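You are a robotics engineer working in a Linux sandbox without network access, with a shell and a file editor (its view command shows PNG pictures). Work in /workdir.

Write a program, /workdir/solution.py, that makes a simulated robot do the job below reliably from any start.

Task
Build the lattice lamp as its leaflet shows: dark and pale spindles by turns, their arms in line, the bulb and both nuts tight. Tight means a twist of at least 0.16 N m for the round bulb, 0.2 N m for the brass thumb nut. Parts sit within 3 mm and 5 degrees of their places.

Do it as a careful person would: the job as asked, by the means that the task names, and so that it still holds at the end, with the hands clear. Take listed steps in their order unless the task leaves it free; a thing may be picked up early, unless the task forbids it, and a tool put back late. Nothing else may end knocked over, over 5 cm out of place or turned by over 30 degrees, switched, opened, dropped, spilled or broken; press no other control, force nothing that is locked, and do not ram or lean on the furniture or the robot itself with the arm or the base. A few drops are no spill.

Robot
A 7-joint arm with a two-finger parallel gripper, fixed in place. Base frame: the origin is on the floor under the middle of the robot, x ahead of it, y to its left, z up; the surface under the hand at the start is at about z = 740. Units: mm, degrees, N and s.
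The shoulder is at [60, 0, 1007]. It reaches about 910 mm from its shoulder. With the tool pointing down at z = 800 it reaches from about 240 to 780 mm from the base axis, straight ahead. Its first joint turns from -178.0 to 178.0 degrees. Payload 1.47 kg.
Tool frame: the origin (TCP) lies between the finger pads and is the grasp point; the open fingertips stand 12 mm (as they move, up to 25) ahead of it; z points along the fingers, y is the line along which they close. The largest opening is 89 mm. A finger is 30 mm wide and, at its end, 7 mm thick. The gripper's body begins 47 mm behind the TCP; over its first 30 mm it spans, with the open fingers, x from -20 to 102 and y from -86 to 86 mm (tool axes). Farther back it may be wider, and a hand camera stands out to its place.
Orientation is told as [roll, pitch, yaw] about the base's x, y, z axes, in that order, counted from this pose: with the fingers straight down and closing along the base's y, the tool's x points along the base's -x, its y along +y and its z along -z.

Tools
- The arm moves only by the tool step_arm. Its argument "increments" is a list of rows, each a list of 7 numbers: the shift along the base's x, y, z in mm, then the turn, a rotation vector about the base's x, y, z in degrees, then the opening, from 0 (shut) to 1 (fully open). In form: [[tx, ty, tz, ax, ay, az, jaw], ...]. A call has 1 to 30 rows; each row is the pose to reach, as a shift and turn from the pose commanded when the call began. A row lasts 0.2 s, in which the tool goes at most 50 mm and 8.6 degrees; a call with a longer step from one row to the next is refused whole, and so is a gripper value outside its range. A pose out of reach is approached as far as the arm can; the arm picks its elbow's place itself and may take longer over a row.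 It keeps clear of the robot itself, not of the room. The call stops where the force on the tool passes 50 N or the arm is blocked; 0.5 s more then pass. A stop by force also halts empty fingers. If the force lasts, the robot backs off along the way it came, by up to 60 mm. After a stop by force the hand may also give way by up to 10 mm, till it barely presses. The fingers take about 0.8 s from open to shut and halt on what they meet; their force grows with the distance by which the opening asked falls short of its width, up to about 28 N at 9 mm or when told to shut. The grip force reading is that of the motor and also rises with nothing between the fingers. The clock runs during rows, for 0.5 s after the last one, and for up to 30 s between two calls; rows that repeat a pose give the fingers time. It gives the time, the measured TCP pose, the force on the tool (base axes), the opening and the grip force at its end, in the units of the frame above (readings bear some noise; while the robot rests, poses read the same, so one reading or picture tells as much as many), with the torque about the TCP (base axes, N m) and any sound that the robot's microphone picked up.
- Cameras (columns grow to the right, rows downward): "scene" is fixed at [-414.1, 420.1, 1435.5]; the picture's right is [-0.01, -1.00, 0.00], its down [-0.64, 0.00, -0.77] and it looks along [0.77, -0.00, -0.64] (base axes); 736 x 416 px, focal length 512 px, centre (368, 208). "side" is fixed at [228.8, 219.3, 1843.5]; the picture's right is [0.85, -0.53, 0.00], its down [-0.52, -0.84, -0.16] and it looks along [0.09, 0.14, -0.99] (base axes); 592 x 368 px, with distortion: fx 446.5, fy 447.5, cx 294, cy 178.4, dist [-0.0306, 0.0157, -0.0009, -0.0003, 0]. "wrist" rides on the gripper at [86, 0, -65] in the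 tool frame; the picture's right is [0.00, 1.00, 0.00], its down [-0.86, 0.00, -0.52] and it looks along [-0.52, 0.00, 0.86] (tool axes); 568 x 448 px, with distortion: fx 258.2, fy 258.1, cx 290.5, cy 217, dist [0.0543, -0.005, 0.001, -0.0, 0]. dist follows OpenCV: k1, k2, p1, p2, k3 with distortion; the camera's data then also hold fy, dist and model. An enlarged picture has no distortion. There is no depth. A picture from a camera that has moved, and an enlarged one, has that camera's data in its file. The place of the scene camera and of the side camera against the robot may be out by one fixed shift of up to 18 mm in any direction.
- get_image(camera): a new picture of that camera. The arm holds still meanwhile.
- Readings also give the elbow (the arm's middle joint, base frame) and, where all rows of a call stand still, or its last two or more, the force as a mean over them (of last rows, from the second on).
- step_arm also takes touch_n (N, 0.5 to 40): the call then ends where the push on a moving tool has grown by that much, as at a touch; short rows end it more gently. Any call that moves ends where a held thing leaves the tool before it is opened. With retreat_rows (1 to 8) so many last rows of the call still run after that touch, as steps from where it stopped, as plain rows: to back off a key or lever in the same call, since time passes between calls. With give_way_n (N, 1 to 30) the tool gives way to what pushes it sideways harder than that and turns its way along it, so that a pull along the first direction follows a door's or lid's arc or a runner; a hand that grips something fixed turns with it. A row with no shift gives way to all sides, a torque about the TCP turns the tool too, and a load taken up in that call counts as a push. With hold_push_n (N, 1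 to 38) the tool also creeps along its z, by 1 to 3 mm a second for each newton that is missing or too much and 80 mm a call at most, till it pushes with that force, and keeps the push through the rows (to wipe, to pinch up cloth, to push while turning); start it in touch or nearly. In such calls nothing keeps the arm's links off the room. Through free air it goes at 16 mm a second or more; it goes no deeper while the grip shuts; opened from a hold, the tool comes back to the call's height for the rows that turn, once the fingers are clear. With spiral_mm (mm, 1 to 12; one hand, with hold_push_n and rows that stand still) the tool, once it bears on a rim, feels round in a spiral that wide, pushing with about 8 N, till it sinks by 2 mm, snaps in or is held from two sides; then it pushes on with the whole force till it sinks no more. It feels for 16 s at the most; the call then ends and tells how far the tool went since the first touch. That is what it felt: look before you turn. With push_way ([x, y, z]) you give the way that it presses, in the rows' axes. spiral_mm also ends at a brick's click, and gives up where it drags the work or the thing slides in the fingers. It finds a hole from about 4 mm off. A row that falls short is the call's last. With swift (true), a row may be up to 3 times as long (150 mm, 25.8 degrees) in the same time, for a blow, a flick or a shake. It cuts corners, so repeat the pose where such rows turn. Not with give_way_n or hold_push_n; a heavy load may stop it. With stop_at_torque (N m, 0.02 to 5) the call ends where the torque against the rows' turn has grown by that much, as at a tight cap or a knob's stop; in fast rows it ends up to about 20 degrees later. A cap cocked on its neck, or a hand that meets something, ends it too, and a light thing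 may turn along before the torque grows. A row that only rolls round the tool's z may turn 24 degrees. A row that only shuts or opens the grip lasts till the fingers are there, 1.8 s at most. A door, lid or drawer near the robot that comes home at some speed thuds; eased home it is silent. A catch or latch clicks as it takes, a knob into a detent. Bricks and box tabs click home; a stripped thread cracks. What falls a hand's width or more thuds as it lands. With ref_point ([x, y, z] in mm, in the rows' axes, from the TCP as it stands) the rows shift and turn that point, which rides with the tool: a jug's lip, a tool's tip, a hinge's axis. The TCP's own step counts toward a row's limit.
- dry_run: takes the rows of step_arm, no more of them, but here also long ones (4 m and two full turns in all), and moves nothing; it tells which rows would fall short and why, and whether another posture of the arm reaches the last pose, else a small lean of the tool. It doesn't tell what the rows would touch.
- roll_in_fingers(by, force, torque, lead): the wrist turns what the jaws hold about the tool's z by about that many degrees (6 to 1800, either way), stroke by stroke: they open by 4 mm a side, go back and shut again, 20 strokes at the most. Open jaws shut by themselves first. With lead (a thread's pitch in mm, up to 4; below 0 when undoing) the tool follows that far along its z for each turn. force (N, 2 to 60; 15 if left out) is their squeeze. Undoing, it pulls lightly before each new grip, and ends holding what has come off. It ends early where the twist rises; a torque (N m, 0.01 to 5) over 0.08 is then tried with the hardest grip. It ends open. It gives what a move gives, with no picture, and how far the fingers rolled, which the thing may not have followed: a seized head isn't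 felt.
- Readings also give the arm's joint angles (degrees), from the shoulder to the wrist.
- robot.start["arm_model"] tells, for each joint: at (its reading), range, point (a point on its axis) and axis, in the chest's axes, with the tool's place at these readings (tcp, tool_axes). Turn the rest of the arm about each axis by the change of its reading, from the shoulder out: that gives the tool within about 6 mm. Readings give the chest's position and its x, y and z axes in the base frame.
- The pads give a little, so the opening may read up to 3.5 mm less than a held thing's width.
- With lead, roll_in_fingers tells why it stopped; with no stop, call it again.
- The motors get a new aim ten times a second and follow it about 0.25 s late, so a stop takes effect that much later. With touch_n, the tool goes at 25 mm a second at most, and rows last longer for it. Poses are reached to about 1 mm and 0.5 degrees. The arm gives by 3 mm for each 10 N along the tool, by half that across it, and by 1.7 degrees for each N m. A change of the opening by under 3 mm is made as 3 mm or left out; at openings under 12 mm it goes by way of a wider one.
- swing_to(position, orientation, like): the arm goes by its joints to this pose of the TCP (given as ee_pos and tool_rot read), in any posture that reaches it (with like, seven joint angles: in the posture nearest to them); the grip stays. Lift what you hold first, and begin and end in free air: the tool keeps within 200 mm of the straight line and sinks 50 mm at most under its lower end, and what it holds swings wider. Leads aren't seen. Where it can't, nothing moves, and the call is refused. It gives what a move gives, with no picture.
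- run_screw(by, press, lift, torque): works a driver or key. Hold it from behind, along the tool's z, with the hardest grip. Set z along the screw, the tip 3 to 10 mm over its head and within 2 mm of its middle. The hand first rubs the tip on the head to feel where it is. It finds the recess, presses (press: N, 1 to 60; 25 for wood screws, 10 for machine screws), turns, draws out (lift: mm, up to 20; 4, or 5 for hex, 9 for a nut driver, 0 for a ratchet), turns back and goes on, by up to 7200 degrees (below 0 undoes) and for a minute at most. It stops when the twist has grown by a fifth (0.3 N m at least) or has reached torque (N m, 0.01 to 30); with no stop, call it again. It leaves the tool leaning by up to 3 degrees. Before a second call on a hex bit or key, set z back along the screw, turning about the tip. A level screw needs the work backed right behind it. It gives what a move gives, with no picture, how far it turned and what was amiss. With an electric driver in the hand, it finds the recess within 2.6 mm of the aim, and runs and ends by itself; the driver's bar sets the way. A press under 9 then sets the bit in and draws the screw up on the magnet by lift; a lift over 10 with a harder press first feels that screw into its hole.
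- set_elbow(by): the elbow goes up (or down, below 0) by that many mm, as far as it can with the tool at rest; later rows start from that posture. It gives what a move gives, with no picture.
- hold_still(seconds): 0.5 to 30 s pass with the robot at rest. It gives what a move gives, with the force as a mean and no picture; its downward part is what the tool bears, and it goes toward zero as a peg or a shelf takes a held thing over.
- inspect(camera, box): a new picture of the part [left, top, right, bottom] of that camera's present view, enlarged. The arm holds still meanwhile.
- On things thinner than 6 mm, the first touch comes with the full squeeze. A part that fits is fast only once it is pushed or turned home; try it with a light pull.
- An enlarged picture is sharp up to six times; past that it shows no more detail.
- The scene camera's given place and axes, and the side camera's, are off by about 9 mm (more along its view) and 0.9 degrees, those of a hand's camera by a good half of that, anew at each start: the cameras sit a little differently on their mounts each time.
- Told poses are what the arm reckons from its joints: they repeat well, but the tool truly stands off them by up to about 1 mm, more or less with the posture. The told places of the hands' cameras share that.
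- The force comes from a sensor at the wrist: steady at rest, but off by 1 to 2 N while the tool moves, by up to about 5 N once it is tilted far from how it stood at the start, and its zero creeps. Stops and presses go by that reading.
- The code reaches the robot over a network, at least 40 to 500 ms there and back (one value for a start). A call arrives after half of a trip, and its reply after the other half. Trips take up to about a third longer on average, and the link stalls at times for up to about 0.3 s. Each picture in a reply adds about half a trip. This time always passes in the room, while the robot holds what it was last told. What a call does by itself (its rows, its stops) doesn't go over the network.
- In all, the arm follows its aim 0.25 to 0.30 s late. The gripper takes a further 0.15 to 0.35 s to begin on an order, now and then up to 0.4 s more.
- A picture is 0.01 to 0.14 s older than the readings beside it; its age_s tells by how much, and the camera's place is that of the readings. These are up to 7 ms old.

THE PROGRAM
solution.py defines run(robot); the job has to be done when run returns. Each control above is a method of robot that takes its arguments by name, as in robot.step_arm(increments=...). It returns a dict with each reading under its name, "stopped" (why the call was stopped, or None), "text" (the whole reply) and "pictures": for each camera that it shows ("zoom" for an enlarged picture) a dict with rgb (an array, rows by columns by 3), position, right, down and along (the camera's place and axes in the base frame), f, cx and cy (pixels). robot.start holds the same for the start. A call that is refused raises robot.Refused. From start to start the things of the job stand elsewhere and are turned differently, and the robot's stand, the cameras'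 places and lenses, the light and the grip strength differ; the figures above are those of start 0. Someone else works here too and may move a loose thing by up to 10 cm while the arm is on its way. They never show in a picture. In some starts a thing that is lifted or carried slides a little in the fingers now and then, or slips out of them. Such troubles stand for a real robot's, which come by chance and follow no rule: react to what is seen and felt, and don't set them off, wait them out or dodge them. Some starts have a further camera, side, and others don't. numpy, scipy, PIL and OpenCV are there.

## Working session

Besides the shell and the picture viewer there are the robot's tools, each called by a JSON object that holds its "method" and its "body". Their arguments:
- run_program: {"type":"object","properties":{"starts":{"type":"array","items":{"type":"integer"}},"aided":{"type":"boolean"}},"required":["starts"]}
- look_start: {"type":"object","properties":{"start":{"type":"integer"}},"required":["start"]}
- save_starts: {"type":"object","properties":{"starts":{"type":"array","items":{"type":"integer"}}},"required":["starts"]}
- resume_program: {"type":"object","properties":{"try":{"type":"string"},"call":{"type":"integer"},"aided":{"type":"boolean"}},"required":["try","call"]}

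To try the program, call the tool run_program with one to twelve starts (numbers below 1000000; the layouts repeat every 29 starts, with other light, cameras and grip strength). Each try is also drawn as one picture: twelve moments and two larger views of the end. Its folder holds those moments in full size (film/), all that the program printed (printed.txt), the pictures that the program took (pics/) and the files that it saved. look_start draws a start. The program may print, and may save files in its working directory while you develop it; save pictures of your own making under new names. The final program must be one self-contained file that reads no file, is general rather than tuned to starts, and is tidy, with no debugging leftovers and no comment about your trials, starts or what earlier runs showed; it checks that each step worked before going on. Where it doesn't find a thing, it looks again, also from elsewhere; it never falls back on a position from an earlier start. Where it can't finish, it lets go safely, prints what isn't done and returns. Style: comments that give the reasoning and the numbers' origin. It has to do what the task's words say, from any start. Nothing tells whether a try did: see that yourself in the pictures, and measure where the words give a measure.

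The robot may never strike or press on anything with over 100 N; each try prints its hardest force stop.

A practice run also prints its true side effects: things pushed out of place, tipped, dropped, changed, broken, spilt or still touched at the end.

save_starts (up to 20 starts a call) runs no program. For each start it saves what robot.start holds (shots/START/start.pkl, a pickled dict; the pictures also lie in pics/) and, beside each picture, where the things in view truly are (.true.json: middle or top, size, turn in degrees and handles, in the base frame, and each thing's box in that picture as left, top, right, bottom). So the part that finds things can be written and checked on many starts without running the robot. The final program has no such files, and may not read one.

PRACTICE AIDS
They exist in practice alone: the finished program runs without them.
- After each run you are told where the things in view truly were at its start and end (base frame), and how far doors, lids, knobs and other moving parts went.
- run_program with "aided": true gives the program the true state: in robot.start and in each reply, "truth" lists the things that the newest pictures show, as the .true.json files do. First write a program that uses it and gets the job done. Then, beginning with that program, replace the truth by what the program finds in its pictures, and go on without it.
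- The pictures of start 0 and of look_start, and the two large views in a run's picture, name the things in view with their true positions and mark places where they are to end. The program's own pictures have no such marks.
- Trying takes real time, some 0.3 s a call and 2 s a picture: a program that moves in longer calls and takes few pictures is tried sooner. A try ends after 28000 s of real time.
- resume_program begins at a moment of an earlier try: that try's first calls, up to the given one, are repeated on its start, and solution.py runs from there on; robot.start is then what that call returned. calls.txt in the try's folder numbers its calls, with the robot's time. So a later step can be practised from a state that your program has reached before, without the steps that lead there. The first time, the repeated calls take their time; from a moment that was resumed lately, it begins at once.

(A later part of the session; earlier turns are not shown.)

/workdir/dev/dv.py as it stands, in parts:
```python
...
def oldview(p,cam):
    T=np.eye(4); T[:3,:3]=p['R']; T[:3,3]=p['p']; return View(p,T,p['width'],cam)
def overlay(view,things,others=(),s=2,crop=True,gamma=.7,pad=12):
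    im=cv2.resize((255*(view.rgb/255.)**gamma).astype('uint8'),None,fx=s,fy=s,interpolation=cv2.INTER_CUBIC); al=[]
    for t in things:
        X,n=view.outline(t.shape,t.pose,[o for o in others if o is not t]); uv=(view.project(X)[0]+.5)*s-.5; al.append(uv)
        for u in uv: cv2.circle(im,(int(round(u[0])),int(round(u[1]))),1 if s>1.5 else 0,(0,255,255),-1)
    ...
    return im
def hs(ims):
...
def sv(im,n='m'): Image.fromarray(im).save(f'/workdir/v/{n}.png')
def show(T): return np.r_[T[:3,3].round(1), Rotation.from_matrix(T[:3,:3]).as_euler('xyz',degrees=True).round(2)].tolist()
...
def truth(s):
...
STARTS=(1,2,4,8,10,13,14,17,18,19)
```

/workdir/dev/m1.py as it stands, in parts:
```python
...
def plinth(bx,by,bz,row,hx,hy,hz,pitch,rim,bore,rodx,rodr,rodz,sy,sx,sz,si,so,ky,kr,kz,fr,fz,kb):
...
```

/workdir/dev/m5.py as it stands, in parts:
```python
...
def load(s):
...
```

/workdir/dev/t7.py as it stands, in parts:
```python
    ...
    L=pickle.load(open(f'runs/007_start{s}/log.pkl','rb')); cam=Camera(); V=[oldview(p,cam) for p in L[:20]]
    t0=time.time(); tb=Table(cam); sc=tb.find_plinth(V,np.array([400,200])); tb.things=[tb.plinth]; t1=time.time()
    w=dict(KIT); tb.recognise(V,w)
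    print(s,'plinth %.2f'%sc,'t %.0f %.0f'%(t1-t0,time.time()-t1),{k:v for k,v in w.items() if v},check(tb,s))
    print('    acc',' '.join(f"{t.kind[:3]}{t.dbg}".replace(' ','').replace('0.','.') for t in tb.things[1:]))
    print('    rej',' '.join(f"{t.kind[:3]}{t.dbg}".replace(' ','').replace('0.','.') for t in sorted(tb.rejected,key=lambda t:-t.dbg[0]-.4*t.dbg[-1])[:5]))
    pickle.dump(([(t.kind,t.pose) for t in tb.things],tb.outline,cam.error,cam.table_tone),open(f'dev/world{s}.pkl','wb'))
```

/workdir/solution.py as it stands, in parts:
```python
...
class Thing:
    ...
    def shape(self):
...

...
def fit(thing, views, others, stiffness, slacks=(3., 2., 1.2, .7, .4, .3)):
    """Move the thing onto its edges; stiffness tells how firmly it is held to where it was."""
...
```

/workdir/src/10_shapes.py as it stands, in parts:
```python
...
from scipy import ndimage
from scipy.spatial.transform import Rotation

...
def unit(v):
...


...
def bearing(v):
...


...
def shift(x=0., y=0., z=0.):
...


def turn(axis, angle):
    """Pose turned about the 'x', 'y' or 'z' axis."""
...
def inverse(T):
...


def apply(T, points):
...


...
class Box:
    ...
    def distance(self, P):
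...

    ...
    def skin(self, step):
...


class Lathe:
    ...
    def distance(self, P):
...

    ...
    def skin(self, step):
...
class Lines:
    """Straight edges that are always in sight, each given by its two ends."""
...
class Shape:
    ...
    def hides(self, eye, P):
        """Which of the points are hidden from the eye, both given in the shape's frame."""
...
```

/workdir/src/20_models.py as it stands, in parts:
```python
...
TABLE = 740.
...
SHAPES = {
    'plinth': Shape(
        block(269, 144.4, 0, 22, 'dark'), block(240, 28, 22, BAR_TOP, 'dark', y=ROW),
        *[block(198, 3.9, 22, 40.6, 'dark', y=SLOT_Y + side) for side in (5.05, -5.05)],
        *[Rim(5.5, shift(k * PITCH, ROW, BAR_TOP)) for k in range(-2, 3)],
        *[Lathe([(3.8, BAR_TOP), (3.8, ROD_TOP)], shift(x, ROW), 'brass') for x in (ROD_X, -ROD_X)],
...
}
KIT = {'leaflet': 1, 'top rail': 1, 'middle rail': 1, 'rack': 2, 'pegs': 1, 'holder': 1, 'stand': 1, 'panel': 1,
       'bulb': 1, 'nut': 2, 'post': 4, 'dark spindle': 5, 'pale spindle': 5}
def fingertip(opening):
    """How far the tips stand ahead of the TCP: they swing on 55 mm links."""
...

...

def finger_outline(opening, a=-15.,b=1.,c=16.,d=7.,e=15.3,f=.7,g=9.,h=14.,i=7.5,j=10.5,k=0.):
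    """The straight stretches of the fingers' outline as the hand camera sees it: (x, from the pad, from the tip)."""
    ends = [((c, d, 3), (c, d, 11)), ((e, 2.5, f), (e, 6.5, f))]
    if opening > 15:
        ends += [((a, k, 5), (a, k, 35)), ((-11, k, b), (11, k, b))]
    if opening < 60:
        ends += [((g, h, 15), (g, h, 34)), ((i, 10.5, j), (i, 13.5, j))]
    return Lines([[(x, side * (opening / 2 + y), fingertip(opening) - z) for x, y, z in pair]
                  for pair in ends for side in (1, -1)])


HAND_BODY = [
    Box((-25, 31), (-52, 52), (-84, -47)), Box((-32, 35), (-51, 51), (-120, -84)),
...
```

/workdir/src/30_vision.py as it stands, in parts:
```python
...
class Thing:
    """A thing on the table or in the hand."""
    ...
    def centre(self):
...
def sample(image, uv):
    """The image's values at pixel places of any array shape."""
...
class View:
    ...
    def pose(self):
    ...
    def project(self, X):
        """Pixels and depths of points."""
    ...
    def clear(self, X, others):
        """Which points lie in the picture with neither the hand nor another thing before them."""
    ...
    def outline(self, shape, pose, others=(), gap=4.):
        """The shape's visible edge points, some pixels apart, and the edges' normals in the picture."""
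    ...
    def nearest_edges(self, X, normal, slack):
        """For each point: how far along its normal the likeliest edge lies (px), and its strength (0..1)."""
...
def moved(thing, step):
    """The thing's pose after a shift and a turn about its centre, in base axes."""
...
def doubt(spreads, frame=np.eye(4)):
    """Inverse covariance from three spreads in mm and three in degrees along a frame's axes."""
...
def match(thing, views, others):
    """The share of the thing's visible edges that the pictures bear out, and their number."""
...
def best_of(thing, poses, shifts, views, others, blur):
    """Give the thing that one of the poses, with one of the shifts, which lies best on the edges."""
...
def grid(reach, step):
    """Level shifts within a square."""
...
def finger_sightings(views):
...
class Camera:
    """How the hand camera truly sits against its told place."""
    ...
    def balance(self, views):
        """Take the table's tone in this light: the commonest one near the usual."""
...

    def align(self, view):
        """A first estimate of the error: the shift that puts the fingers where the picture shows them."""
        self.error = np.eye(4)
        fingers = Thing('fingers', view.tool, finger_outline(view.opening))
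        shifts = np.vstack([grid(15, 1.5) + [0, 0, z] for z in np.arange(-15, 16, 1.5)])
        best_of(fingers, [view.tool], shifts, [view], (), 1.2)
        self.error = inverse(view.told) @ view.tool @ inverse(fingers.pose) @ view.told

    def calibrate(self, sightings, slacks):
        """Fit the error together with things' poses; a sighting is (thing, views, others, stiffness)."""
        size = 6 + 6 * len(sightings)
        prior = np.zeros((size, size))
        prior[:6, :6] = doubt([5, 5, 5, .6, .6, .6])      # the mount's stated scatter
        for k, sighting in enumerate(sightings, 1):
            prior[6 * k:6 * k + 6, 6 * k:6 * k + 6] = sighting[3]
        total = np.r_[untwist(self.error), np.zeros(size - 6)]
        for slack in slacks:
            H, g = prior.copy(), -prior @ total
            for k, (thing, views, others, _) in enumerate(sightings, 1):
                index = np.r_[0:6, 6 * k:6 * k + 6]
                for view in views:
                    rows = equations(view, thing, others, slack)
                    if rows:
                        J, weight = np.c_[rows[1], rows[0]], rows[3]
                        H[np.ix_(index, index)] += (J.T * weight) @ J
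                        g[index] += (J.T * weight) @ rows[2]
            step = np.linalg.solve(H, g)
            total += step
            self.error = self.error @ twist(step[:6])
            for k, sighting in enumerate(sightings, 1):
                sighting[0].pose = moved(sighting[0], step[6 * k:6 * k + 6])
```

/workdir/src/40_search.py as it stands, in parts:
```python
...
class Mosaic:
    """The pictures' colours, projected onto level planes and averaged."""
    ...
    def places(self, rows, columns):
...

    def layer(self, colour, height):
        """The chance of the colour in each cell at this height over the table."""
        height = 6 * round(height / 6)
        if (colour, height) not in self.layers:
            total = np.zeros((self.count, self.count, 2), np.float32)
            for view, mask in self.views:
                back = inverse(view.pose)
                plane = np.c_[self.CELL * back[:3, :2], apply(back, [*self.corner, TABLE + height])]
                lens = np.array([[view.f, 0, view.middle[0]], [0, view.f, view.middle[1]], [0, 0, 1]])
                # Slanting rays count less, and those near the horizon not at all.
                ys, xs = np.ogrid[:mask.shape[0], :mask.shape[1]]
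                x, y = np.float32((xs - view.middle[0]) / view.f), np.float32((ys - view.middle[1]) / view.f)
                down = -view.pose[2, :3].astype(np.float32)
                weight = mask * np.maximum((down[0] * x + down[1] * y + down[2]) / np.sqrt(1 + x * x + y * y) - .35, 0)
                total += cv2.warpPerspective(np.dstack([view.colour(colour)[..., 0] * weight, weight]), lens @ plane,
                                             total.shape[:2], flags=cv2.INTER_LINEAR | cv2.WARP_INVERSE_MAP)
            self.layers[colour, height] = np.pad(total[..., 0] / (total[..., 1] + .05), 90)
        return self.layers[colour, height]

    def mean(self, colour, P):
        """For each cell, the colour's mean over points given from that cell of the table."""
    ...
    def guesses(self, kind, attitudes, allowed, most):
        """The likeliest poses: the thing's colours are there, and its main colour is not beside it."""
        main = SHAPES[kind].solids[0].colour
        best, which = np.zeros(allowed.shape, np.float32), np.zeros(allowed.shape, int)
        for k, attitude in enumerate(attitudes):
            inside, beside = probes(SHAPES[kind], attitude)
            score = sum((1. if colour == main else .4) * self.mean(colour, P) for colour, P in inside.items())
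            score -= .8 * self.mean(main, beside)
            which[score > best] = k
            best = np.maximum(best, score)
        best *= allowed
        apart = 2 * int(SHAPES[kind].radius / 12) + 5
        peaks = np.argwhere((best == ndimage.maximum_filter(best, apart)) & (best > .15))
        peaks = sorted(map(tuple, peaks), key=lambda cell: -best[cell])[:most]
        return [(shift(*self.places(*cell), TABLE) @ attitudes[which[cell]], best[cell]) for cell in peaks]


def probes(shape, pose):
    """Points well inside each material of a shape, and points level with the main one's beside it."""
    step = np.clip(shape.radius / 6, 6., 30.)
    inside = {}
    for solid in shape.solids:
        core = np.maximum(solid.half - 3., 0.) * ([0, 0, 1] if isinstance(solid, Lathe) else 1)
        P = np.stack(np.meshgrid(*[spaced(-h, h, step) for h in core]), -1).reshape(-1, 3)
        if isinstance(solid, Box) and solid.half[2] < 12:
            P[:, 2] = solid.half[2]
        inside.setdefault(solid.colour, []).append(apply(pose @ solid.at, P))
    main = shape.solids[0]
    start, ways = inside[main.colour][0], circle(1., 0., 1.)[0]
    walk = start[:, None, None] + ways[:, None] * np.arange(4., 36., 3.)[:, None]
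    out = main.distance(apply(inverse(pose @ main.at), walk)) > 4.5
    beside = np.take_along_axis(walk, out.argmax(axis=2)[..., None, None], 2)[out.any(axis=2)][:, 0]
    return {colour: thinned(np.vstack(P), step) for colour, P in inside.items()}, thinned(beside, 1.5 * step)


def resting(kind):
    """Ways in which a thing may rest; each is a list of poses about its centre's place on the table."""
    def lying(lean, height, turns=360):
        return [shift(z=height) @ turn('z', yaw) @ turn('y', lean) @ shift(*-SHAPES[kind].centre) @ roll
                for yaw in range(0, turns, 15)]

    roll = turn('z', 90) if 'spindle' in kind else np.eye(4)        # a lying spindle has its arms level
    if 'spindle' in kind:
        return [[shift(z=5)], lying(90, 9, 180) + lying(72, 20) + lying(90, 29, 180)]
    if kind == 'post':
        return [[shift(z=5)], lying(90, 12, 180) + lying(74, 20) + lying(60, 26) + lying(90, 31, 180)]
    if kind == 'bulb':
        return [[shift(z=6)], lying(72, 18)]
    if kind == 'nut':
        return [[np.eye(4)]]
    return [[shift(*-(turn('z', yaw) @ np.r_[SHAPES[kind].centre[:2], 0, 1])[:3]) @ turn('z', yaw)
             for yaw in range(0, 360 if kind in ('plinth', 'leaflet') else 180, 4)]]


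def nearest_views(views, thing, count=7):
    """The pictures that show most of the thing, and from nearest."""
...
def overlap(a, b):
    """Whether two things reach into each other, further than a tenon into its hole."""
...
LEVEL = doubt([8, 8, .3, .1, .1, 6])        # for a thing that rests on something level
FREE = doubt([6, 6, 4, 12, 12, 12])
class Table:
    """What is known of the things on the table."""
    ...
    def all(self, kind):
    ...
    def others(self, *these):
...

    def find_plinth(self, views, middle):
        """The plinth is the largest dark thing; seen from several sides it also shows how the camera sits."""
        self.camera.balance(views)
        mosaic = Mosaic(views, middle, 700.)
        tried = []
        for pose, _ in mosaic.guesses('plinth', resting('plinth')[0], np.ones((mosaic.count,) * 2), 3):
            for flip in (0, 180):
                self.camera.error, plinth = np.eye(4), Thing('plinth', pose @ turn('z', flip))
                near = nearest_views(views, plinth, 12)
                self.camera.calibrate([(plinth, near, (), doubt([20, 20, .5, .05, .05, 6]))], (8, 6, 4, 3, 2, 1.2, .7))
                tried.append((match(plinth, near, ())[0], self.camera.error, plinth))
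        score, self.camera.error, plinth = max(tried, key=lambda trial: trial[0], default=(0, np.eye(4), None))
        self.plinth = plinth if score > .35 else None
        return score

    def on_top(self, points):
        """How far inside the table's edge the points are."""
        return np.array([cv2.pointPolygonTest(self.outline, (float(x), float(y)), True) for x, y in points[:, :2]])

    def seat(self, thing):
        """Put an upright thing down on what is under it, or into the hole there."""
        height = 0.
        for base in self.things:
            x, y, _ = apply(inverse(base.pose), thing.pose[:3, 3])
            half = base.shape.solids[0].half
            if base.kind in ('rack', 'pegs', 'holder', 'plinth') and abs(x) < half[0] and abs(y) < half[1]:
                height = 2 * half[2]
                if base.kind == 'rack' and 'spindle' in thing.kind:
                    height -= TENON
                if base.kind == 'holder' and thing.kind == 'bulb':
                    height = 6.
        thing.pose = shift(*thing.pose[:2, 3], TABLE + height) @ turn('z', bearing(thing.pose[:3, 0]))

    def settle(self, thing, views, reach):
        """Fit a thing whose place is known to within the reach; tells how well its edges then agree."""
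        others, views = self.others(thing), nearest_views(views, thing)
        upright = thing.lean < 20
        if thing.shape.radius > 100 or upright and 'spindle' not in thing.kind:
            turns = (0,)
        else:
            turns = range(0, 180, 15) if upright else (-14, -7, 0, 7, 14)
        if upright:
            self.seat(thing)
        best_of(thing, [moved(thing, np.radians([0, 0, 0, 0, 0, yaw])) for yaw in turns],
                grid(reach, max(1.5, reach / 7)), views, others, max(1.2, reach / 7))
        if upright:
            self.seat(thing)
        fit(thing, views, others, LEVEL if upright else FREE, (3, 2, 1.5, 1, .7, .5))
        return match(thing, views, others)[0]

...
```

```bash
cd /workdir && cat > dev/m7.py <<'E'
exec(open('/workdir/dev/dv.py').read())
ims=[]
for s in eval(sys.argv[1]):
    L=pickle.load(open(f'runs/007_start{s}/log.pkl','rb')); cam=Camera(); V=[oldview(p,cam) for p in L]
    p=truth(s)[0]; t=Thing('plinth',shift(*p['centre'][:2],740)@turn('z',p['yaw'])); p=truth(s)[-1]; m=Thing('middle rail',shift(*p['centre'][:2],740)@turn('z',p['yaw']))
    S=[(x,V[:20],(),doubt([20,20,.5,.05,.05,5])) for x in (t,m)]; o=[]
    for sl in (14,10,7,5,3,2,1,.6):
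        cam.calibrate(S,(sl,)*3); o.append(round(float(match(t,V[:20],())[0]),2))
    print(s,o,show(cam.error),round(match(m,V[:20],())[0],2),(t.pose[:2,3]-truth(s)[0]['centre'][:2]),(m.pose[:2,3]-p['centre'][:2]))
    pickle.dump((cam.error,t.pose),open(f'dev/cal{s}.pkl','wb'))
    print('     ',[round(float(match(t,[v],())[0]),2) for v in V[:20]], {k:L[0][k] for k in('f','fy','cx','cy')},np.round(L[0]['dist'],3))
E
(python3 dev/m7.py "STARTS[:5]" > /tmp/a.txt 2>&1 &  python3 dev/m7.py "STARTS[5:]" > /tmp/b.txt 2>&1; wait); cat /tmp/a.txt /tmp/b.txt
```

```text
1 [0.69, 0.73, 0.74, 0.75, 0.75, 0.75, 0.75, 0.75] [-4.9, -1.3, -0.2, -0.04, 0.38, -0.5] 0.75 [-1.85  0.97] [-1.57  0.43]
      [0.0, 0.34, 0.62, 0.82, 0.75, 0.8, 0.75, 0.79, 0.77, 0.0, 0.49, 0.44, 0.61, 0.74, 0.83, 0.73, 0.75, 0.75, 0.7, 0.72] {'f': 258.2, 'fy': 258.1, 'cx': 290.5, 'cy': 217.0} [ 0.05 -0.01  0.   -0.    0.  ]
2 [0.68, 0.74, 0.75, 0.76, 0.76, 0.76, 0.76, 0.76] [0.3, 1.9, 1.8, -0.21, -0.26, -0.26] 0.82 [0.63 1.46] [0.27 1.75]
      [0.0, 0.63, 0.76, 0.74, 0.83, 0.81, 0.74, 0.81, 0.79, 0.0, 0.51, 0.41, 0.7, 0.79, 0.8, 0.75, 0.77, 0.76, 0.69, 0.69] {'f': 258.2, 'fy': 258.1, 'cx': 290.5, 'cy': 217.0} [ 0.05 -0.01  0.   -0.    0.  ]
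4 [0.69, 0.73, 0.74, 0.74, 0.74, 0.74, 0.74, 0.74] [-2.4, -3.3, 7.1, -0.52, 0.36, 0.1] 0.79 [0.31 1.74] [0.19 1.59]
      [0.0, 0.0, 0.69, 0.74, 0.79, 0.81, 0.75, 0.73, 0.71, 0.0, 0.42, 0.63, 0.69, 0.72, 0.82, 0.72, 0.79, 0.71, 0.68, 0.72] {'f': 258.2, 'fy': 258.1, 'cx': 290.5, 'cy': 217.0} [ 0.05 -0.01  0.   -0.    0.  ]
8 [0.68, 0.73, 0.74, 0.74, 0.74, 0.74, 0.74, 0.74] [-0.4, 0.8, 6.1, -0.65, 0.05, -0.31] 0.76 [-1.59  1.48] [-1.74  0.84]
      [0.0, 0.0, 0.59, 0.75, 0.73, 0.76, 0.72, 0.74, 0.75, 0.0, 0.0, 0.55, 0.73, 0.77, 0.74, 0.8, 0.77, 0.69, 0.72, 0.71] {'f': 258.2, 'fy': 258.1, 'cx': 290.5, 'cy': 217.0} [ 0.05 -0.01  0.   -0.    0.  ]
10 [0.65, 0.68, 0.71, 0.72, 0.73, 0.73, 0.73, 0.73] [-3.2, 1.0, 5.5, -0.38, -0.18, -0.14] 0.77 [0.84 1.68] [-0.09  1.77]
      [0.0, 0.0, 0.4, 0.6, 0.8, 0.7, 0.65, 0.71, 0.69, 0.0, 0.0, 0.0, 0.55, 0.73, 0.81, 0.81, 0.75, 0.78, 0.75, 0.66] {'f': 258.2, 'fy': 258.1, 'cx': 290.5, 'cy': 217.0} [ 0.05 -0.01  0.   -0.    0.  ]
13 [0.57, 0.64, 0.68, 0.69, 0.7, 0.7, 0.7, 0.7] [-0.8, -5.6, 3.0, -0.03, -0.54, 0.45] 0.7 [ 2.04 -0.31] [2.13 0.72]
      [0.0, 0.0, 0.62, 0.75, 0.72, 0.69, 0.67, 0.68, 0.74, 0.0, 0.0, 0.55, 0.67, 0.73, 0.7, 0.65, 0.74, 0.76, 0.68, 0.64] {'f': 258.2, 'fy': 258.1, 'cx': 290.5, 'cy': 217.0} [ 0.05 -0.01  0.   -0.    0.  ]
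14 [0.53, 0.68, 0.73, 0.73, 0.73, 0.74, 0.73, 0.73] [-1.3, -0.9, 12.6, -0.38, -0.42, 0.39] 0.75 [-0.57  0.53] [-1.18  0.85]
      [0.0, 0.0, 0.5, 0.74, 0.77, 0.74, 0.67, 0.71, 0.67, 0.0, 0.0, 0.28, 0.7, 0.73, 0.82, 0.83, 0.72, 0.7, 0.71, 0.73] {'f': 258.2, 'fy': 258.1, 'cx': 290.5, 'cy': 217.0} [ 0.05 -0.01  0.   -0.    0.  ]
17 [0.67, 0.73, 0.74, 0.76, 0.76, 0.76, 0.76, 0.76] [2.0, 4.1, 1.8, 0.01, 0.32, -0.15] 0.77 [ 1.53 -0.48] [ 2.58 -0.01]
      [0.0, 0.0, 0.55, 0.76, 0.77, 0.74, 0.72, 0.73, 0.75, 0.0, 0.0, 0.37, 0.71, 0.81, 0.83, 0.83, 0.77, 0.73, 0.71, 0.73] {'f': 258.2, 'fy': 258.1, 'cx': 290.5, 'cy': 217.0} [ 0.05 -0.01  0.   -0.    0.  ]
18 [0.62, 0.64, 0.66, 0.67, 0.67, 0.68, 0.67, 0.67] [-2.7, 0.0, 1.3, 0.56, -0.05, 0.1] 0.7 [ 0.96 -0.21] [-0.   -0.04]
      [0.0, 0.43, 0.61, 0.66, 0.71, 0.67, 0.67, 0.7, 0.67, 0.62, 0.59, 0.56, 0.66, 0.69, 0.69, 0.68, 0.67, 0.74, 0.68, 0.68] {'f': 258.2, 'fy': 258.1, 'cx': 290.5, 'cy': 217.0} [ 0.05 -0.01  0.   -0.    0.  ]
19 [0.65, 0.74, 0.74, 0.75, 0.75, 0.75, 0.75, 0.75] [-4.1, -0.7, -6.1, 0.46, -0.54, -0.28] 0.79 [-1.47  0.52] [-1.75 -0.7 ]
      [0.0, 0.0, 0.58, 0.77, 0.78, 0.75, 0.71, 0.73, 0.73, 0.0, 0.0, 0.58, 0.76, 0.79, 0.74, 0.84, 0.75, 0.7, 0.74, 0.73] {'f': 258.2, 'fy': 258.1, 'cx': 290.5, 'cy': 217.0} [ 0.05 -0.01  0.   -0.    0.  ]
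```

```bash
cd /workdir && cat > dev/m8.py <<'E'
exec(open('/workdir/dev/dv.py').read())
import inspect as I
D={k:v.default for k,v in I.signature(finger_outline).parameters.items() if k!='opening'}
fo=finger_outline; data=[]
for s in STARTS:
    L=pickle.load(open(f'runs/007_start{s}/log.pkl','rb')); cam=Camera(); V=[oldview(p,cam) for p in L]
    cam.error,P=pickle.load(open(f'dev/cal{s}.pkl','rb'))
    t=Thing('plinth',P); p=truth(s)[-1]; m=Thing('middle rail',shift(*p['centre'][:2],740)@turn('z',p['yaw'])); fit(m,V[:20],(),doubt([20,20,.5,.05,.05,5]))
    S=[(x,nearest_views(V[:20],x,12),(),doubt([20,20,.5,.05,.05,5])) for x in (t,m)]
    data.append((s,cam,V[14:15]+V[20:],S,cam.error.copy()))
def resid(slack):
    "per segment: mean offset in px (signed by side) for each opening"
    for k in range(6):
        row=[]
        for s,cam,V,S,_ in data:
            v=V[k]; sh=fo(v.opening,**D); r=[]
            for e in sh.ends:
                X,n=v.outline(Lines([e]),v.tool)
                if len(X)<2: r.append(np.nan); continue
                o,st,sg=v.nearest_edges(X,n,slack); r.append(np.median(o)*v.project(X)[1].mean()/v.f)
            row.append(r)
        row=np.array(row); print(round(v.opening),'mean',np.nanmedian(row,0),'sd',np.nanstd(row,0))
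import warnings; warnings.simplefilter('ignore')
def score(slack):
    tot=0
    for s,cam,V,S,_ in data:
        for v in V[1:]:
            X,n=v.outline(fo(v.opening,**D),v.tool); o,st,sg=v.nearest_edges(X,n,slack); tot+=(st*np.exp(-.5*(o/sg)**2)).mean()
    return tot/50
for it,(st,sl) in enumerate(((1,1),(.6,.7),(.4,.4),(.3,.3),(.2,.2),(.1,.2))):
    for k in 'abcdfghjk':
        x=D[k]; c=[]
        for d in (-1,-.5,0,.5,1): D[k]=x+d*st; c.append((score(sl),D[k]))
        D[k]=round(max(c)[1],2)
    finger_outline=lambda w: fo(w,**D)
    if it>0:
        for s,cam,V,S,_ in data: cam.calibrate(S+finger_sightings(V),(sl*2,sl*1.5,sl,sl))
    print(D,round(score(.3),3))
resid(.5)
for s,cam,V,S,e in data: print(s,show(e),show(cam.error),round(match(S[0][0],S[0][1],())[0],2),S[0][0].pose[:2,3]-truth(s)[0]['centre'][:2],S[1][0].pose[:2,3]-truth(s)[-1]['centre'][:2])
E
python3 dev/m8.py
```

```text
{'a': -14.0, 'b': 1.0, 'c': 16.5, 'd': 6.5, 'e': 15.3, 'f': 0.7, 'g': 8.0, 'h': 13.5, 'i': 7.5, 'j': 10.0, 'k': 0.0} 0.339
{'a': -13.7, 'b': 1.0, 'c': 17.1, 'd': 6.8, 'e': 15.3, 'f': 0.7, 'g': 8.6, 'h': 13.5, 'i': 7.5, 'j': 10.0, 'k': 0.0} 0.603
{'a': -13.7, 'b': 1.0, 'c': 16.9, 'd': 6.6, 'e': 15.3, 'f': 0.7, 'g': 9.0, 'h': 13.1, 'i': 7.5, 'j': 10.2, 'k': 0.0} 0.65
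{'a': -13.85, 'b': 1.0, 'c': 17.05, 'd': 6.6, 'e': 15.3, 'f': 0.85, 'g': 9.3, 'h': 12.95, 'i': 7.5, 'j': 10.2, 'k': 0.0} 0.658
{'a': -13.95, 'b': 1.0, 'c': 17.15, 'd': 6.6, 'e': 15.3, 'f': 0.85, 'g': 9.1, 'h': 12.85, 'i': 7.5, 'j': 10.3, 'k': 0.0} 0.653
{'a': -13.95, 'b': 1.0, 'c': 17.15, 'd': 6.65, 'e': 15.3, 'f': 0.85, 'g': 9.2, 'h': 12.85, 'i': 7.5, 'j': 10.35, 'k': 0.0} 0.653
89 mean [-0.71 -0.18 -0.33 -0.18 -0.49  0.03  0.22 -0.41] sd [0.53 0.79 0.75 0.77 0.75 0.53 0.71 0.86]
89 mean [ 0.49  0.    0.13 -0.21  0.15  0.34 -0.19 -0.38] sd [0.36 0.26 0.27 0.19 0.41 0.36 0.4  0.39]
89 mean [ 0.08  0.01  0.11 -0.06  0.38  0.17 -0.26 -0.09] sd [0.53 0.43 0.25 0.27 0.55 0.5  0.45 0.54]
50 mean [ 0.05 -0.02 -0.05  0.02 -0.   -0.07 -0.01  0.03 -0.57  0.64 -0.02  0.1 ] sd [0.09 0.09 0.08 0.07 0.04 0.09 0.09 0.11 0.07 0.08 0.12 0.13]
20 mean [-0.05  0.17 -0.07  0.04  0.02 -0.02 -0.03 -0.05 -0.76  0.81 -0.04  0.1 ] sd [0.07 0.09 0.06 0.07 0.02 0.06 0.08 0.06 0.06 0.06 0.11 0.13]
0 mean [ 0.71 -0.65  0.04 -0.04 -0.01  0.04  0.13 -0.01] sd [0.08 0.18 0.03 0.04 0.07 0.04 0.1  0.08]
1 [-4.9, -1.3, -0.2, -0.04, 0.38, -0.5] [-4.2, -1.8, -0.8, -0.09, 0.28, -0.48] 0.76 [-1.89  0.96] [-1.65  0.48]
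2 [0.3, 1.9, 1.8, -0.21, -0.26, -0.26] [1.1, 2.9, 1.5, -0.1, -0.35, -0.3] 0.77 [0.59 1.47] [0.07 1.71]
4 [-2.4, -3.3, 7.1, -0.52, 0.36, 0.1] [-0.8, -2.6, 7.9, -0.42, 0.14, 0.04] 0.75 [0.34 1.7 ] [0.03 1.47]
8 [-0.4, 0.8, 6.1, -0.65, 0.05, -0.31] [0.3, 0.9, 6.5, -0.61, -0.05, -0.33] 0.75 [-1.63  1.47] [-1.84  0.81]
10 [-3.2, 1.0, 5.5, -0.38, -0.18, -0.14] [-3.4, 1.4, 5.9, -0.32, -0.16, -0.17] 0.74 [0.83 1.72] [-0.07  1.72]
13 [-0.8, -5.6, 3.0, -0.03, -0.54, 0.45] [-2.1, -6.1, 3.7, -0.04, -0.36, 0.48] 0.7 [ 2.   -0.14] [2.05 0.68]
14 [-1.3, -0.9, 12.6, -0.38, -0.42, 0.39] [1.0, 0.1, 13.0, -0.24, -0.73, 0.31] 0.73 [-0.65  0.42] [-1.15  0.75]
17 [2.0, 4.1, 1.8, 0.01, 0.32, -0.15] [1.0, 4.2, 0.9, -0.01, 0.45, -0.14] 0.76 [ 1.57 -0.39] [ 2.56 -0.08]
18 [-2.7, 0.0, 1.3, 0.56, -0.05, 0.1] [-3.5, 0.7, 1.3, 0.64, 0.06, 0.09] 0.67 [ 0.88 -0.33] [-0.31 -0.04]
19 [-4.1, -0.7, -6.1, 0.46, -0.54, -0.28] [-2.2, -0.8, -6.1, 0.46, -0.81, -0.33] 0.75 [-1.44  0.43] [-1.77 -0.63]
```

```bash
cd /workdir && python3 - <<'E'
s=open('src/20_models.py').read()
a=s.index("def finger_outline"); b=s.index("HAND_BODY = [")
s=s[:a]+'''def finger_outline(opening):
    """The straight stretches of the fingers' outline, as (x, out from the pad, back from the tip)."""
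    ends = [((17.15, 6.65, 3), (17.15, 6.65, 11)), ((15.3, 2.5, .85), (15.3, 6.5, .85)),
            ((-13.95, 0, 5), (-13.95, 0, 35)), ((-11, 0, 1), (11, 0, 1)), ((7.5, 10.5, 10.35), (7.5, 13, 10.35))]
    return Lines([[(x, side * (opening / 2 + y), fingertip(opening) - z) for x, y, z in pair]
                  for pair in ends for side in (1, -1)])


'''+s[b:]
open('src/20_models.py','w').write(s)
s=open('src/30_vision.py').read()
a=s.index("    def align(self"); b=s.index("    def calibrate(self")
s=s[:a]+s[b:]
open('src/30_vision.py','w').write(s)
s=open('src/10_shapes.py').read()
s=s.replace("from scipy.spatial.transform","from scipy.spatial import ConvexHull\nfrom scipy.spatial.transform")
open('src/10_shapes.py','w').write(s)
s=open('src/40_search.py').read()
s=s.replace("""    out = main.distance(apply(inverse(pose @ main.at), walk)) > 4.5
""","""    sides = ConvexHull(apply(pose @ main.at, main.skin(step))[:, :2]).equations
    out = (walk[..., :2] @ sides[:, :2].T + sides[:, 2]).max(axis=-1) > 4.5
""")
a=s.index("    def find_plinth"); b=s.index("    def on_top")
s=s[:a]+'''    def find_plinth(self, views, middle):
        """The plinth is the largest dark thing; seen from several sides it also shows how the camera sits."""
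        self.camera.balance(views)
        mosaic = Mosaic(views, middle, 700.)
        tried = []
        for pose, _ in mosaic.guesses('plinth', resting('plinth')[0], np.ones((mosaic.count,) * 2), 3):
            for flip in (0, 180):
                self.camera.error, plinth = np.eye(4), Thing('plinth', pose @ turn('z', flip))
                near = nearest_views(views, plinth, 14)
                self.camera.calibrate([(plinth, near, (), doubt([20, 20, .5, .05, .05, 6]))],
                                      np.repeat([14, 10, 7, 5, 3, 2, 1], 3))
                tried.append((match(plinth, near, ())[0], self.camera.error, plinth))
            if max(trial[0] for trial in tried) > .6:
                break
        score, self.camera.error, plinth = max(tried, key=lambda trial: trial[0], default=(0, np.eye(4), None))
        self.plinth = plinth if score > .45 else None
        return score

    def calibrate(self, views, finger_views):
        """The fingers fix where the camera sits, things far apart on the table fix where it points."""
        sightings = [(thing, nearest_views(views, thing, 14), self.others(thing), doubt([20, 20, .5, .05, .05, 6]))
                     for thing in self.things if thing.kind in ('plinth', 'middle rail', 'top rail', 'rack')]
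        self.camera.calibrate(sightings + finger_sightings(finger_views), (2, 2, 1.5, 1.5, 1, 1, .7, .5, .4, .3))

'''+s[b:]
open('src/40_search.py','w').write(s)
s=open('dev/t7.py').read()
s=s.replace("tb.things=[tb.plinth];","tb.things=[tb.plinth]; tb.calibrate(V,[oldview(p,cam) for p in L[22:24]]);")
open('dev/t7.py','w').write(s)
E
cat > dev/run7.sh <<'E'
(OMP_NUM_THREADS=1 python3 dev/t7.py "$1" > /tmp/a.txt 2>&1 & OMP_NUM_THREADS=1 python3 dev/t7.py "$2" > /tmp/b.txt 2>&1; wait); cat /tmp/a.txt /tmp/b.txt
E
bash dev/run7.sh "(1,13,2)" "(10,17,8)"
```

```text
1 plinth 0.76 t 8 45 {'stand': 1, 'panel': 1} 1.6/y5 1.3 1.2 1.2 1.4 1.6 0.9 1.3 1.4 1.2 1.5 1.3 1.8 1.6 1.9
    acc hol(.75,.85) mid(.72,.78) peg(.71,.82) top(.63,.99) rac(.72,.71) rac(.64,.63) lea(.21,.51) nut(.82,.91) nut(.75,.93) bul(.76,.89) pos(.73,.75) pos(.73,.7) pos(.73,.67) pos(.71,.64) dar(.56,.64) pal(.55,.64) dar(.55,.61) dar(.55,.57) dar(.55,.56) dar(.54,.54) pal(.52,.58) pal(.54,.52) pal(.53,.52) pal(.5,.59)
    rej bul(.51,.8) bul(.45,.67) bul(.4,.71) pos(.41,.59) bul(.4,.61)
13 plinth 0.70 t 8 48 {} 2.3 78.0/y71 dark spindle [240.0, 742.0, 780.0] 2.8 2.4 1.8 1.1 1.6 46.6 pale spindle [583.0, 115.0, 791.0] 1.6/y4 2.7 1.2 2.9 2.1 1.3 2.0
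    acc mid(.72,.84) hol(.7,.85) peg(.64,.86) lea(.76,.56) rac(.7,.7) rac(.65,.68) top(.55,.9) sta(.39,.54) pan(np.float64(.62),) bul(.73,.86) nut(.69,.94) nut(.68,.93) pos(.69,.74) pos(.68,.73) pos(.7,.69) pal(.89,.2) pal(.54,.66) pal(.51,.68) pos(.48,.71) dar(.53,.59) dar(.51,.62) pal(.5,.61) dar(.5,.61) dar(.47,.64) pal(.5,.57) dar(.46,.64)
    rej bul(.46,.83) bul(.45,.85) bul(.46,.76) dar(.49,.56) pal(.43,.61)
2 plinth 0.77 t 8 40 {'stand': 1, 'panel': 1, 'nut': 1} 0.8 1.3 1.2 1.4 1.3 2.0 129.9/y50 pale spindle [477.0, -301.0, 791.0] 171.5/y50 pale spindle [471.0, -349.0, 791.0] 214.7/y50 pale spindle [464.0, -396.0, 791.0] 311.2/y50 pale spindle [370.0, -495.0, 780.0] 1.1 1.8 0.6 1.4 1.5
    acc mid(.81,.72) peg(.74,.79) lea(.75,.51) rac(.59,.56) hol(.49,.6) top(.36,.93) rac(.32,.35) nut(.82,.93) pos(.76,.74) pos(.74,.71) pos(.74,.68) pos(.73,.64) dar(.59,.66) dar(.59,.52) dar(.59,.51) pal(.56,.58) bul(.49,.73) dar(.57,.52) dar(.57,.49) pal(.55,.19) pal(.36,.23) pal(.36,.21) pal(.26,.37)
    rej bul(.44,.76) bul(.42,.8) bul(.43,.7) bul(.39,.75) pos(.31,.76)
10 plinth 0.73 t 8 39 {} 2.6 2.6 1.8 2.0 2.8 2.4 1.9 2.5 2.1 2.6 2.2 1.7 1.2 2.0 1.9
    acc mid(.78,.82) hol(.77,.82) top(.64,.94) rac(.7,.64) peg(.65,.74) rac(.68,.64) lea(.62,.48) sta(.46,.56) pan(np.float64(.66),) nut(.8,.91) nut(.79,.9) pos(.76,.72) bul(.71,.83) pos(.75,.74) pos(.72,.68) pos(.69,.61) pal(.55,.7) dar(.57,.65) pal(.54,.65) dar(.57,.58) dar(.57,.58) dar(.57,.58) dar(.56,.58) pal(.52,.58) pal(.51,.6) pal(.52,.5)
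    rej bul(.54,.76) bul(.57,.6) bul(.46,.82) bul(.45,.76) pos(.53,.55)
17 plinth 0.76 t 7 43 {'holder': 1} 3.4 2.8 3.3 3.1 2.4 1.3 50.0 pale spindle [688.0, 135.0, 791.0] 2.0 1.9 2.1 2.8 2.3 2.9 7.4/l74v90 post [164.0, 553.0, 751.0] 2.6
    acc mid(.78,.81) peg(.7,.8) top(.66,.87) rac(.69,.65) rac(.68,.65) lea(.62,.47) sta(.44,.42) pan(np.float64(.65),) nut(.86,.92) nut(.84,.93) pos(.75,.7) pos(.7,.67) pal(.83,.31) pos(.55,.73) dar(.6,.6) dar(.6,.6) dar(.61,.57) dar(.6,.58) bul(.51,.77) pal(.57,.64) pal(.54,.65) dar(.6,.51) pal(.55,.57) pos(.41,.88) pal(.53,.56)
    rej bul(.47,.78) bul(.53,.53) pal(.53,.49) bul(.43,.7) pos(.38,.76)
8 plinth 0.74 t 8 42 {'stand': 1, 'panel': 1} 1.4 1.6 1.7 1.6 2.0 2.1 2.4 2.5 2.6 3.8 1.6 2.1 1.8 2.0 2.0
    acc hol(.79,.84) mid(.74,.74) top(.63,.98) peg(.65,.87) rac(.73,.67) rac(.67,.57) lea(.6,.51) nut(.83,.91) nut(.81,.91) bul(.77,.94) pos(.77,.67) pos(.74,.69) pos(.73,.64) pos(.58,.75) dar(.6,.55) dar(.58,.61) dar(.58,.56) dar(.56,.62) dar(.55,.62) pal(.55,.58) pal(.54,.58) pal(.54,.58) pal(.56,.5) pal(.53,.56)
    rej bul(.48,.74) bul(.45,.65) bul(.42,.7) pos(.46,.54) pos(.35,.76)
```

```bash
cd /workdir && python3 - <<'E'
s=open('src/40_search.py').read()
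a=s.index("    def settle(self")
s=s[:a]+'''    def settle(self, thing, views, reach, leans=()):
        """Fit a thing whose place is known to within the reach; tells how well its edges then agree."""
        others, views = self.others(thing), nearest_views(views, thing)
        upright = thing.lean < 20
        turns = (0,) if upright else (-10, 0, 10)
        if upright and 'spindle' in thing.kind:
            turns = range(0, 180, 15)
        elif thing.shape.radius > 100 and reach > 10:
            turns = range(-12, 13, 3)
        if upright:
            self.seat(thing)
        poses = [moved(thing, np.radians([0, 0, 0, 0, 0, yaw])) for yaw in turns]
        poses += [shift(*thing.centre[:2], TABLE) @ pose for pose in leans
                  if abs(unit(pose[:2, 2]) @ unit(thing.pose[:2, 2])) > .95]
        best_of(thing, poses, grid(reach, max(1.5, reach / 7)), views, others, max(1.2, reach / 7))
        if upright:
            self.seat(thing)
        slacks = (6, 4) * (reach > 10) + (3, 2, 1.5, 1, .7, .5)
        fit(thing, views, others, LEVEL if upright and thing.kind != 'panel' else FREE, slacks)
        return match(thing, views, others)[0]

    def find_edge(self, mosaic):
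        """The table is the rectangle round the larger patches of its colour."""
        top = ndimage.binary_opening(mosaic.layer('table', 0)[90:-90, 90:-90] > .7, iterations=4)
        labels = ndimage.label(top)[0]
        areas = np.bincount(labels[top])
        cells = np.argwhere(np.isin(labels, np.flatnonzero(areas > .1 * areas.max())))
        self.outline = cv2.boxPoints(cv2.minAreaRect(mosaic.places(*cells.T).astype(np.float32)))

    def recognise(self, views, wanted):
        """Look for so many things of each kind, beside those that are known already."""
        mosaic = Mosaic(views, self.plinth.centre, 720.)
        if self.outline is None:
            self.find_edge(mosaic)
        for kinds in (('leaflet', 'top rail', 'middle rail', 'rack', 'pegs', 'holder'), ('panel',),
                      ('bulb', 'nut', 'post', 'dark spindle', 'pale spindle')):
            # The leaflet's drawings and its white would pass for parts.
            allowed = ndimage.binary_dilation(mosaic.cells_in(self.outline), iterations=3)
            for leaflet in self.all('leaflet'):
                allowed &= ~mosaic.cells_in(apply(leaflet.pose, [[x, y, 0] for x in (-210, 210) for y in (0, 400)]))
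            trials = []
            for kind in (kind for kind in kinds if wanted.get(kind)):
                for attitudes in resting(kind):
                    for pose, colour in mosaic.guesses(kind, attitudes, allowed, 2 * KIT[kind] + 3):
                        thing = Thing(kind, pose)
                        if not any(overlap(thing, other) for other in self.things):
                            reach = {'leaflet': 36., 'panel': 28.}.get(kind, 6.)
                            edges = self.settle(thing, views, reach, attitudes if thing.lean > 20 else ())
                            thing.dbg = (round(float(edges),2), round(float(colour),2))
                            trials.append((edges * edges * colour, thing))
            self.rejected = getattr(self,'rejected',[])
            for score, thing in sorted(trials, key=lambda trial: -trial[0]):
                rival=[other for other in self.things if overlap(thing, other)]
                if rival:
                    if rival[0].kind!=thing.kind and len(getattr(rival[0],'dbg',()))==2: rival[0].dbg+=(thing.kind[:2],thing.dbg[0])
                    continue
                if wanted[thing.kind] and score > .05:
                    self.things.append(thing)
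                    wanted[thing.kind] -= 1
                    if thing.kind == 'panel' and not self.all('stand'):
                        self.things.append(Thing('stand', shift(*thing.pose[:2, 3], TABLE) @ turn('z', bearing(thing.pose[:3, 0])))); self.things[-1].dbg=(0,0)
                else: self.rejected.append(thing)
'''
s=s.replace('''    def layer(self''','''    def cells_in(self, corners):
        cells = ((np.asarray(corners)[:, :2] - self.corner) / self.CELL).astype(np.int32)
        return cv2.fillConvexPoly(np.zeros((self.count,) * 2, np.uint8), cv2.convexHull(cells), 1) > 0

    def layer(self''')
s=s.replace("(best > .15))","(best > min(.3, .6 * best.max())))")
s=s.replace("""        height = 0.
        for base""","""        height = 12. if thing.kind == 'panel' else 0.       # the floor of its stand's groove
        for base""")
s=s.replace("""    return [[shift(*-(turn('z', yaw) @ np.r_[SHAPES[kind].centre[:2], 0, 1])[:3]) @ turn('z', yaw)
             for yaw""","""    return [[turn('z', yaw) @ shift(*-SHAPES[kind].centre[:2])
             for yaw""")
open('src/40_search.py','w').write(s)
s=open('src/20_models.py').read()
s=s.replace("'holder': 1, 'stand': 1,","'holder': 1,")
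open('src/20_models.py','w').write(s)
s=open('dev/t7.py').read()
s=s.replace("key=lambda t:-t.dbg[0]-.4*t.dbg[-1]","key=lambda t:-t.dbg[0]**2*t.dbg[1]").replace(".replace('0.','.')",".replace('0.','.').replace(\"'\",'')")
open('dev/t7.py','w').write(s)
E
bash dev/run7.sh "(1,13,2)" "(10,17,8)"
```

```text
1 plinth 0.76 t 7 45 {'panel': 1} 1.6/y5 1.3 1.2 1.2 1.4 1.6 0.9 1.3 1.4 1.2 1.5 1.3 1.8 1.6 1.9
    acc hol(.75,.85,pe,.13) peg(.71,.82,ra,.39) mid(.72,.78,to,.35) top(.63,.99,mi,.55) rac(.72,.71,ho,.48) rac(.64,.63,pe,.4) lea(.59,.51) nut(.82,.91) nut(.75,.93) bul(.76,.89) pos(.73,.75,da,.35) pos(.73,.7,da,.36) pos(.73,.67,da,.38) pos(.71,.64,da,.35) dar(.56,.64,po,.34) pal(.55,.64) dar(.55,.61,po,.32) dar(.55,.57) dar(.55,.56) dar(.54,.54) pal(.52,.58) pal(.54,.52) pal(.5,.59) pal(.53,.52)
    rej bul(.4,.67) bul(.4,.62) bul(.36,.55) bul(.31,.69) pos(.29,.69)
13 plinth 0.70 t 7 43 {} 2.3 2.8 2.8 2.4 1.8 1.1 1.6 1.6/y81 1.6/y4 2.7 1.2 2.9 2.1 1.3 2.0
    acc mid(.72,.84,to,.32) hol(.7,.85,ra,.17) peg(.64,.86,ra,.36) rac(.7,.7,ho,.39) lea(.76,.56) rac(.65,.68,ho,.45) top(.55,.9,mi,.42) pan(.54,.19) sta(0,0,pa,.24) bul(.73,.86) nut(.69,.94) nut(.68,.93) pos(.69,.74,da,.33) pos(.68,.73,da,.32) pos(.7,.69,da,.33) pal(.54,.66) pal(.51,.68) dar(.53,.59) pos(.48,.71) dar(.51,.62,po,.29) pal(.5,.61) dar(.5,.61,po,.28) pal(.5,.57) dar(.46,.64,po,.29) dar(.49,.56,po,.3) pal(.43,.61)
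    rej bul(.53,.74) bul(.46,.72) bul(.4,.62) bul(.37,.71) bul(.31,.5)
2 plinth 0.77 t 7 35 {'panel': 1} 0.8 1.3 1.2 1.4 1.3 2.0 1.8 2.4/y84 2.0 2.6 1.1 1.8 0.6 1.4 1.5
    acc hol(.79,.83,ra,.2) mid(.81,.72,to,.25) peg(.74,.79,ra,.4) lea(.76,.51) rac(.63,.65,ho,.51) rac(.59,.56,ho,.46) top(.36,.93,mi,.35) nut(.86,.92) nut(.82,.93) bul(.74,.88) pos(.76,.74,da,.36) pos(.74,.71,da,.35) pos(.74,.68,da,.37) pos(.73,.64,da,.35) dar(.59,.66,po,.36) dar(.59,.52) pal(.56,.57) pal(.56,.58) dar(.59,.51) dar(.57,.52) pal(.56,.5) dar(.57,.49) pal(.51,.54) pal(.45,.51)
    rej bul(.37,.64) bul(.35,.71) pos(.34,.68) bul(.35,.64) pos(.31,.65)
10 plinth 0.73 t 7 39 {} 2.6 2.6 1.8 2.0 2.8 2.4 1.9 2.5 2.1 2.6 2.2 1.7 1.2 2.0 1.9
    acc mid(.78,.82,to,.37) hol(.77,.82,ra,.19) top(.64,.94,mi,.54) lea(.82,.48) peg(.65,.74,ra,.36) rac(.7,.64,ho,.42) rac(.68,.64,pe,.34) pan(.6,.24) sta(0,0,pa,.31) nut(.8,.91) nut(.79,.9) bul(.71,.83) pos(.76,.72,da,.36) pos(.75,.74,da,.37) pos(.72,.68,da,.35) pos(.69,.61,da,.35) pal(.55,.7) dar(.57,.65,po,.32) pal(.54,.65) dar(.57,.58,po,.3) dar(.57,.58) dar(.57,.58) dar(.56,.58,po,.35) pal(.52,.58) pal(.51,.6) pal(.52,.5)
    rej bul(.54,.76) bul(.46,.76) bul(.38,.77) bul(.33,.75) pos(.29,.67)
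17 plinth 0.76 t 7 44 {'holder': 1} 3.4 2.8 3.3 3.1 2.4 1.3 2.0/y4 2.0 1.9 2.1 2.8 2.3 2.9 2.9 2.6
    acc mid(.78,.81,to,.33) peg(.7,.8,ra,.39) top(.66,.87,mi,.56) rac(.69,.65,ho,.5) rac(.68,.65,ho,.44) lea(.78,.47) pan(.58,.17) sta(0,0,pa,.23) nut(.86,.92) nut(.84,.93) pos(.75,.7,da,.38) pos(.7,.67,da,.38) pos(.6,.88,da,.35) pos(.55,.73) dar(.6,.6,po,.36) dar(.6,.6,po,.36) dar(.61,.57) dar(.6,.58,po,.35) pal(.57,.64) bul(.49,.81) pal(.54,.65) dar(.6,.51) pal(.55,.57) pal(.53,.56) pal(.53,.49)
    rej bul(.47,.78) bul(.48,.71) bul(.42,.67) bul(.42,.66) bul(.35,.81)
8 plinth 0.74 t 7 42 {} 1.4 1.6 1.7 1.6 2.0 2.1 2.4 2.5 2.6 3.8 1.6 2.1 1.8 2.0 2.0
    acc hol(.79,.84,ra,.19) mid(.74,.74,to,.36) top(.63,.98,mi,.5) peg(.65,.87,ra,.38) rac(.73,.67,ho,.48) lea(.77,.51) rac(.67,.57,pe,.37) pan(.57,.19) sta(0,0,pa,.3) nut(.83,.91) nut(.81,.91) bul(.77,.94) pos(.77,.67,da,.34) pos(.74,.69,da,.38) pos(.73,.64,da,.35) pos(.58,.75,da,.29) dar(.6,.55,po,.35) dar(.58,.61) dar(.56,.62,po,.34) dar(.58,.56) dar(.55,.62,po,.36) pal(.55,.58) pal(.54,.58) pal(.54,.58) pal(.56,.5) pal(.53,.56)
    rej bul(.4,.76) bul(.41,.6) peg(.39,.39) pos(.25,.65) dar(.28,.51)
```

```bash
cd /workdir && cat >> dev/dv.py <<'E'
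def loadworld(s):
    L=pickle.load(open(f'/workdir/runs/007_start{s}/log.pkl','rb')); cam=Camera(); th,ol,cam.error,cam.table_tone=pickle.load(open(f'/workdir/dev/world{s}.pkl','rb'))
    tb=Table(cam); tb.things=[Thing(*x) for x in th]; tb.plinth=tb.things[0]; tb.outline=ol
    return tb,[oldview(p,cam) for p in L[:20]]
E
cat > dev/t9.py <<'E'
exec(open('/workdir/dev/dv.py').read())
ims=[]
for s,i in ((17,17),(2,16),(10,17)):
    tb,V=loadworld(s); ims.append(overlay(V[i],tb.things,tb.things,s=1.3,crop=False,gamma=.8)); print(tb.outline.round().tolist(),[t.centre.round() for t in tb.all('bulb')])
sv(hs(ims))
acc={}
for s in (10,17,8,13):
    tb,V=loadworld(s)
    for t in tb.things:
        for so in t.shape.solids[:1]:
            for v in nearest_views(V,t,8):
                X=apply(t.pose@so.at,so.skin(6.)); X=X[v.clear(X,tb.others(t))]; X=X[~t.shape.hides(apply(inverse(t.pose),v.pose[:3,3]),apply(inverse(t.pose),X))] if len(X) else X
                E=v.outline(t.shape,t.pose,gap=2.)[0]
                if len(X) and len(E):
                    u=v.project(X)[0]; d=np.linalg.norm(u[:,None]-v.project(E)[0],axis=2).min(1); u=u[d>2.2]
                    if len(u): acc.setdefault(t.kind,[]).append(sample(v.tone,u)-tb.camera.table_tone)
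for k,c in acc.items():
    c=np.vstack(c); q=np.percentile(c,[8,50,92],axis=0); print(k,len(c),*q.T)
E
python3 dev/t9.py
```

```text
[[-116.0, 594.0], [802.0, -330.0], [1296.0, 162.0], [378.0, 1085.0]] [array([744., 397., 756.])]
[[236.0, -716.0], [1124.0, -716.0], [1124.0, 664.0], [236.0, 664.0]] [array([ 277., -359.,  759.])]
[[-81.0, 558.0], [845.0, -367.0], [1340.0, 128.0], [414.0, 1053.0]] [array([ 670., -153.,  759.])]
plinth 17173 [-0.93 -0.7  -0.55] [0.05 0.11 0.17] [-0.12 -0.07 -0.01]
middle rail 3318 [-1.26 -0.59 -0.47] [0.06 0.1  0.15] [-0.11 -0.08  0.03]
holder 2156 [-0.85 -0.23 -0.1 ] [0.05 0.07 0.08] [0.05 0.07 0.09]
top rail 2026 [-0.95 -0.62 -0.48] [0.05 0.09 0.14] [-0.12 -0.09 -0.05]
leaflet 36837 [-0.8   0.14  0.31] [-0.05 -0.04  0.1 ] [-0.12 -0.11 -0.05]
pegs 9736 [-0.38 -0.22 -0.07] [0.04 0.06 0.07] [0.04 0.06 0.08]
rack 17566 [-0.71 -0.27 -0.11] [0.05 0.06 0.08] [0.04 0.06 0.08]
panel 11619 [-0.77 -0.55 -0.37] [0.16 0.21 0.27] [0.11 0.24 0.47]
stand 2112 [-0.87 -0.54 -0.29] [0.05 0.06 0.07] [0.03 0.04 0.06]
nut 972 [-0.9  -0.73 -0.49] [0.17 0.22 0.26] [0.52 0.76 0.91]
bulb 2204 [-0.26  0.21  0.38] [-0.05 -0.05  0.01] [-0.13 -0.11 -0.09]
post 1976 [-2.41 -1.41 -0.81] [0.08 0.15 0.24] [-0.08 -0.02  0.04]
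pale spindle 1074 [-0.27 -0.01  0.11] [0.11 0.13 0.16] [0.12 0.15 0.22]
dark spindle 1026 [-0.94 -0.71 -0.54] [0.07 0.13 0.21] [-0.11 -0.03  0.04]
```

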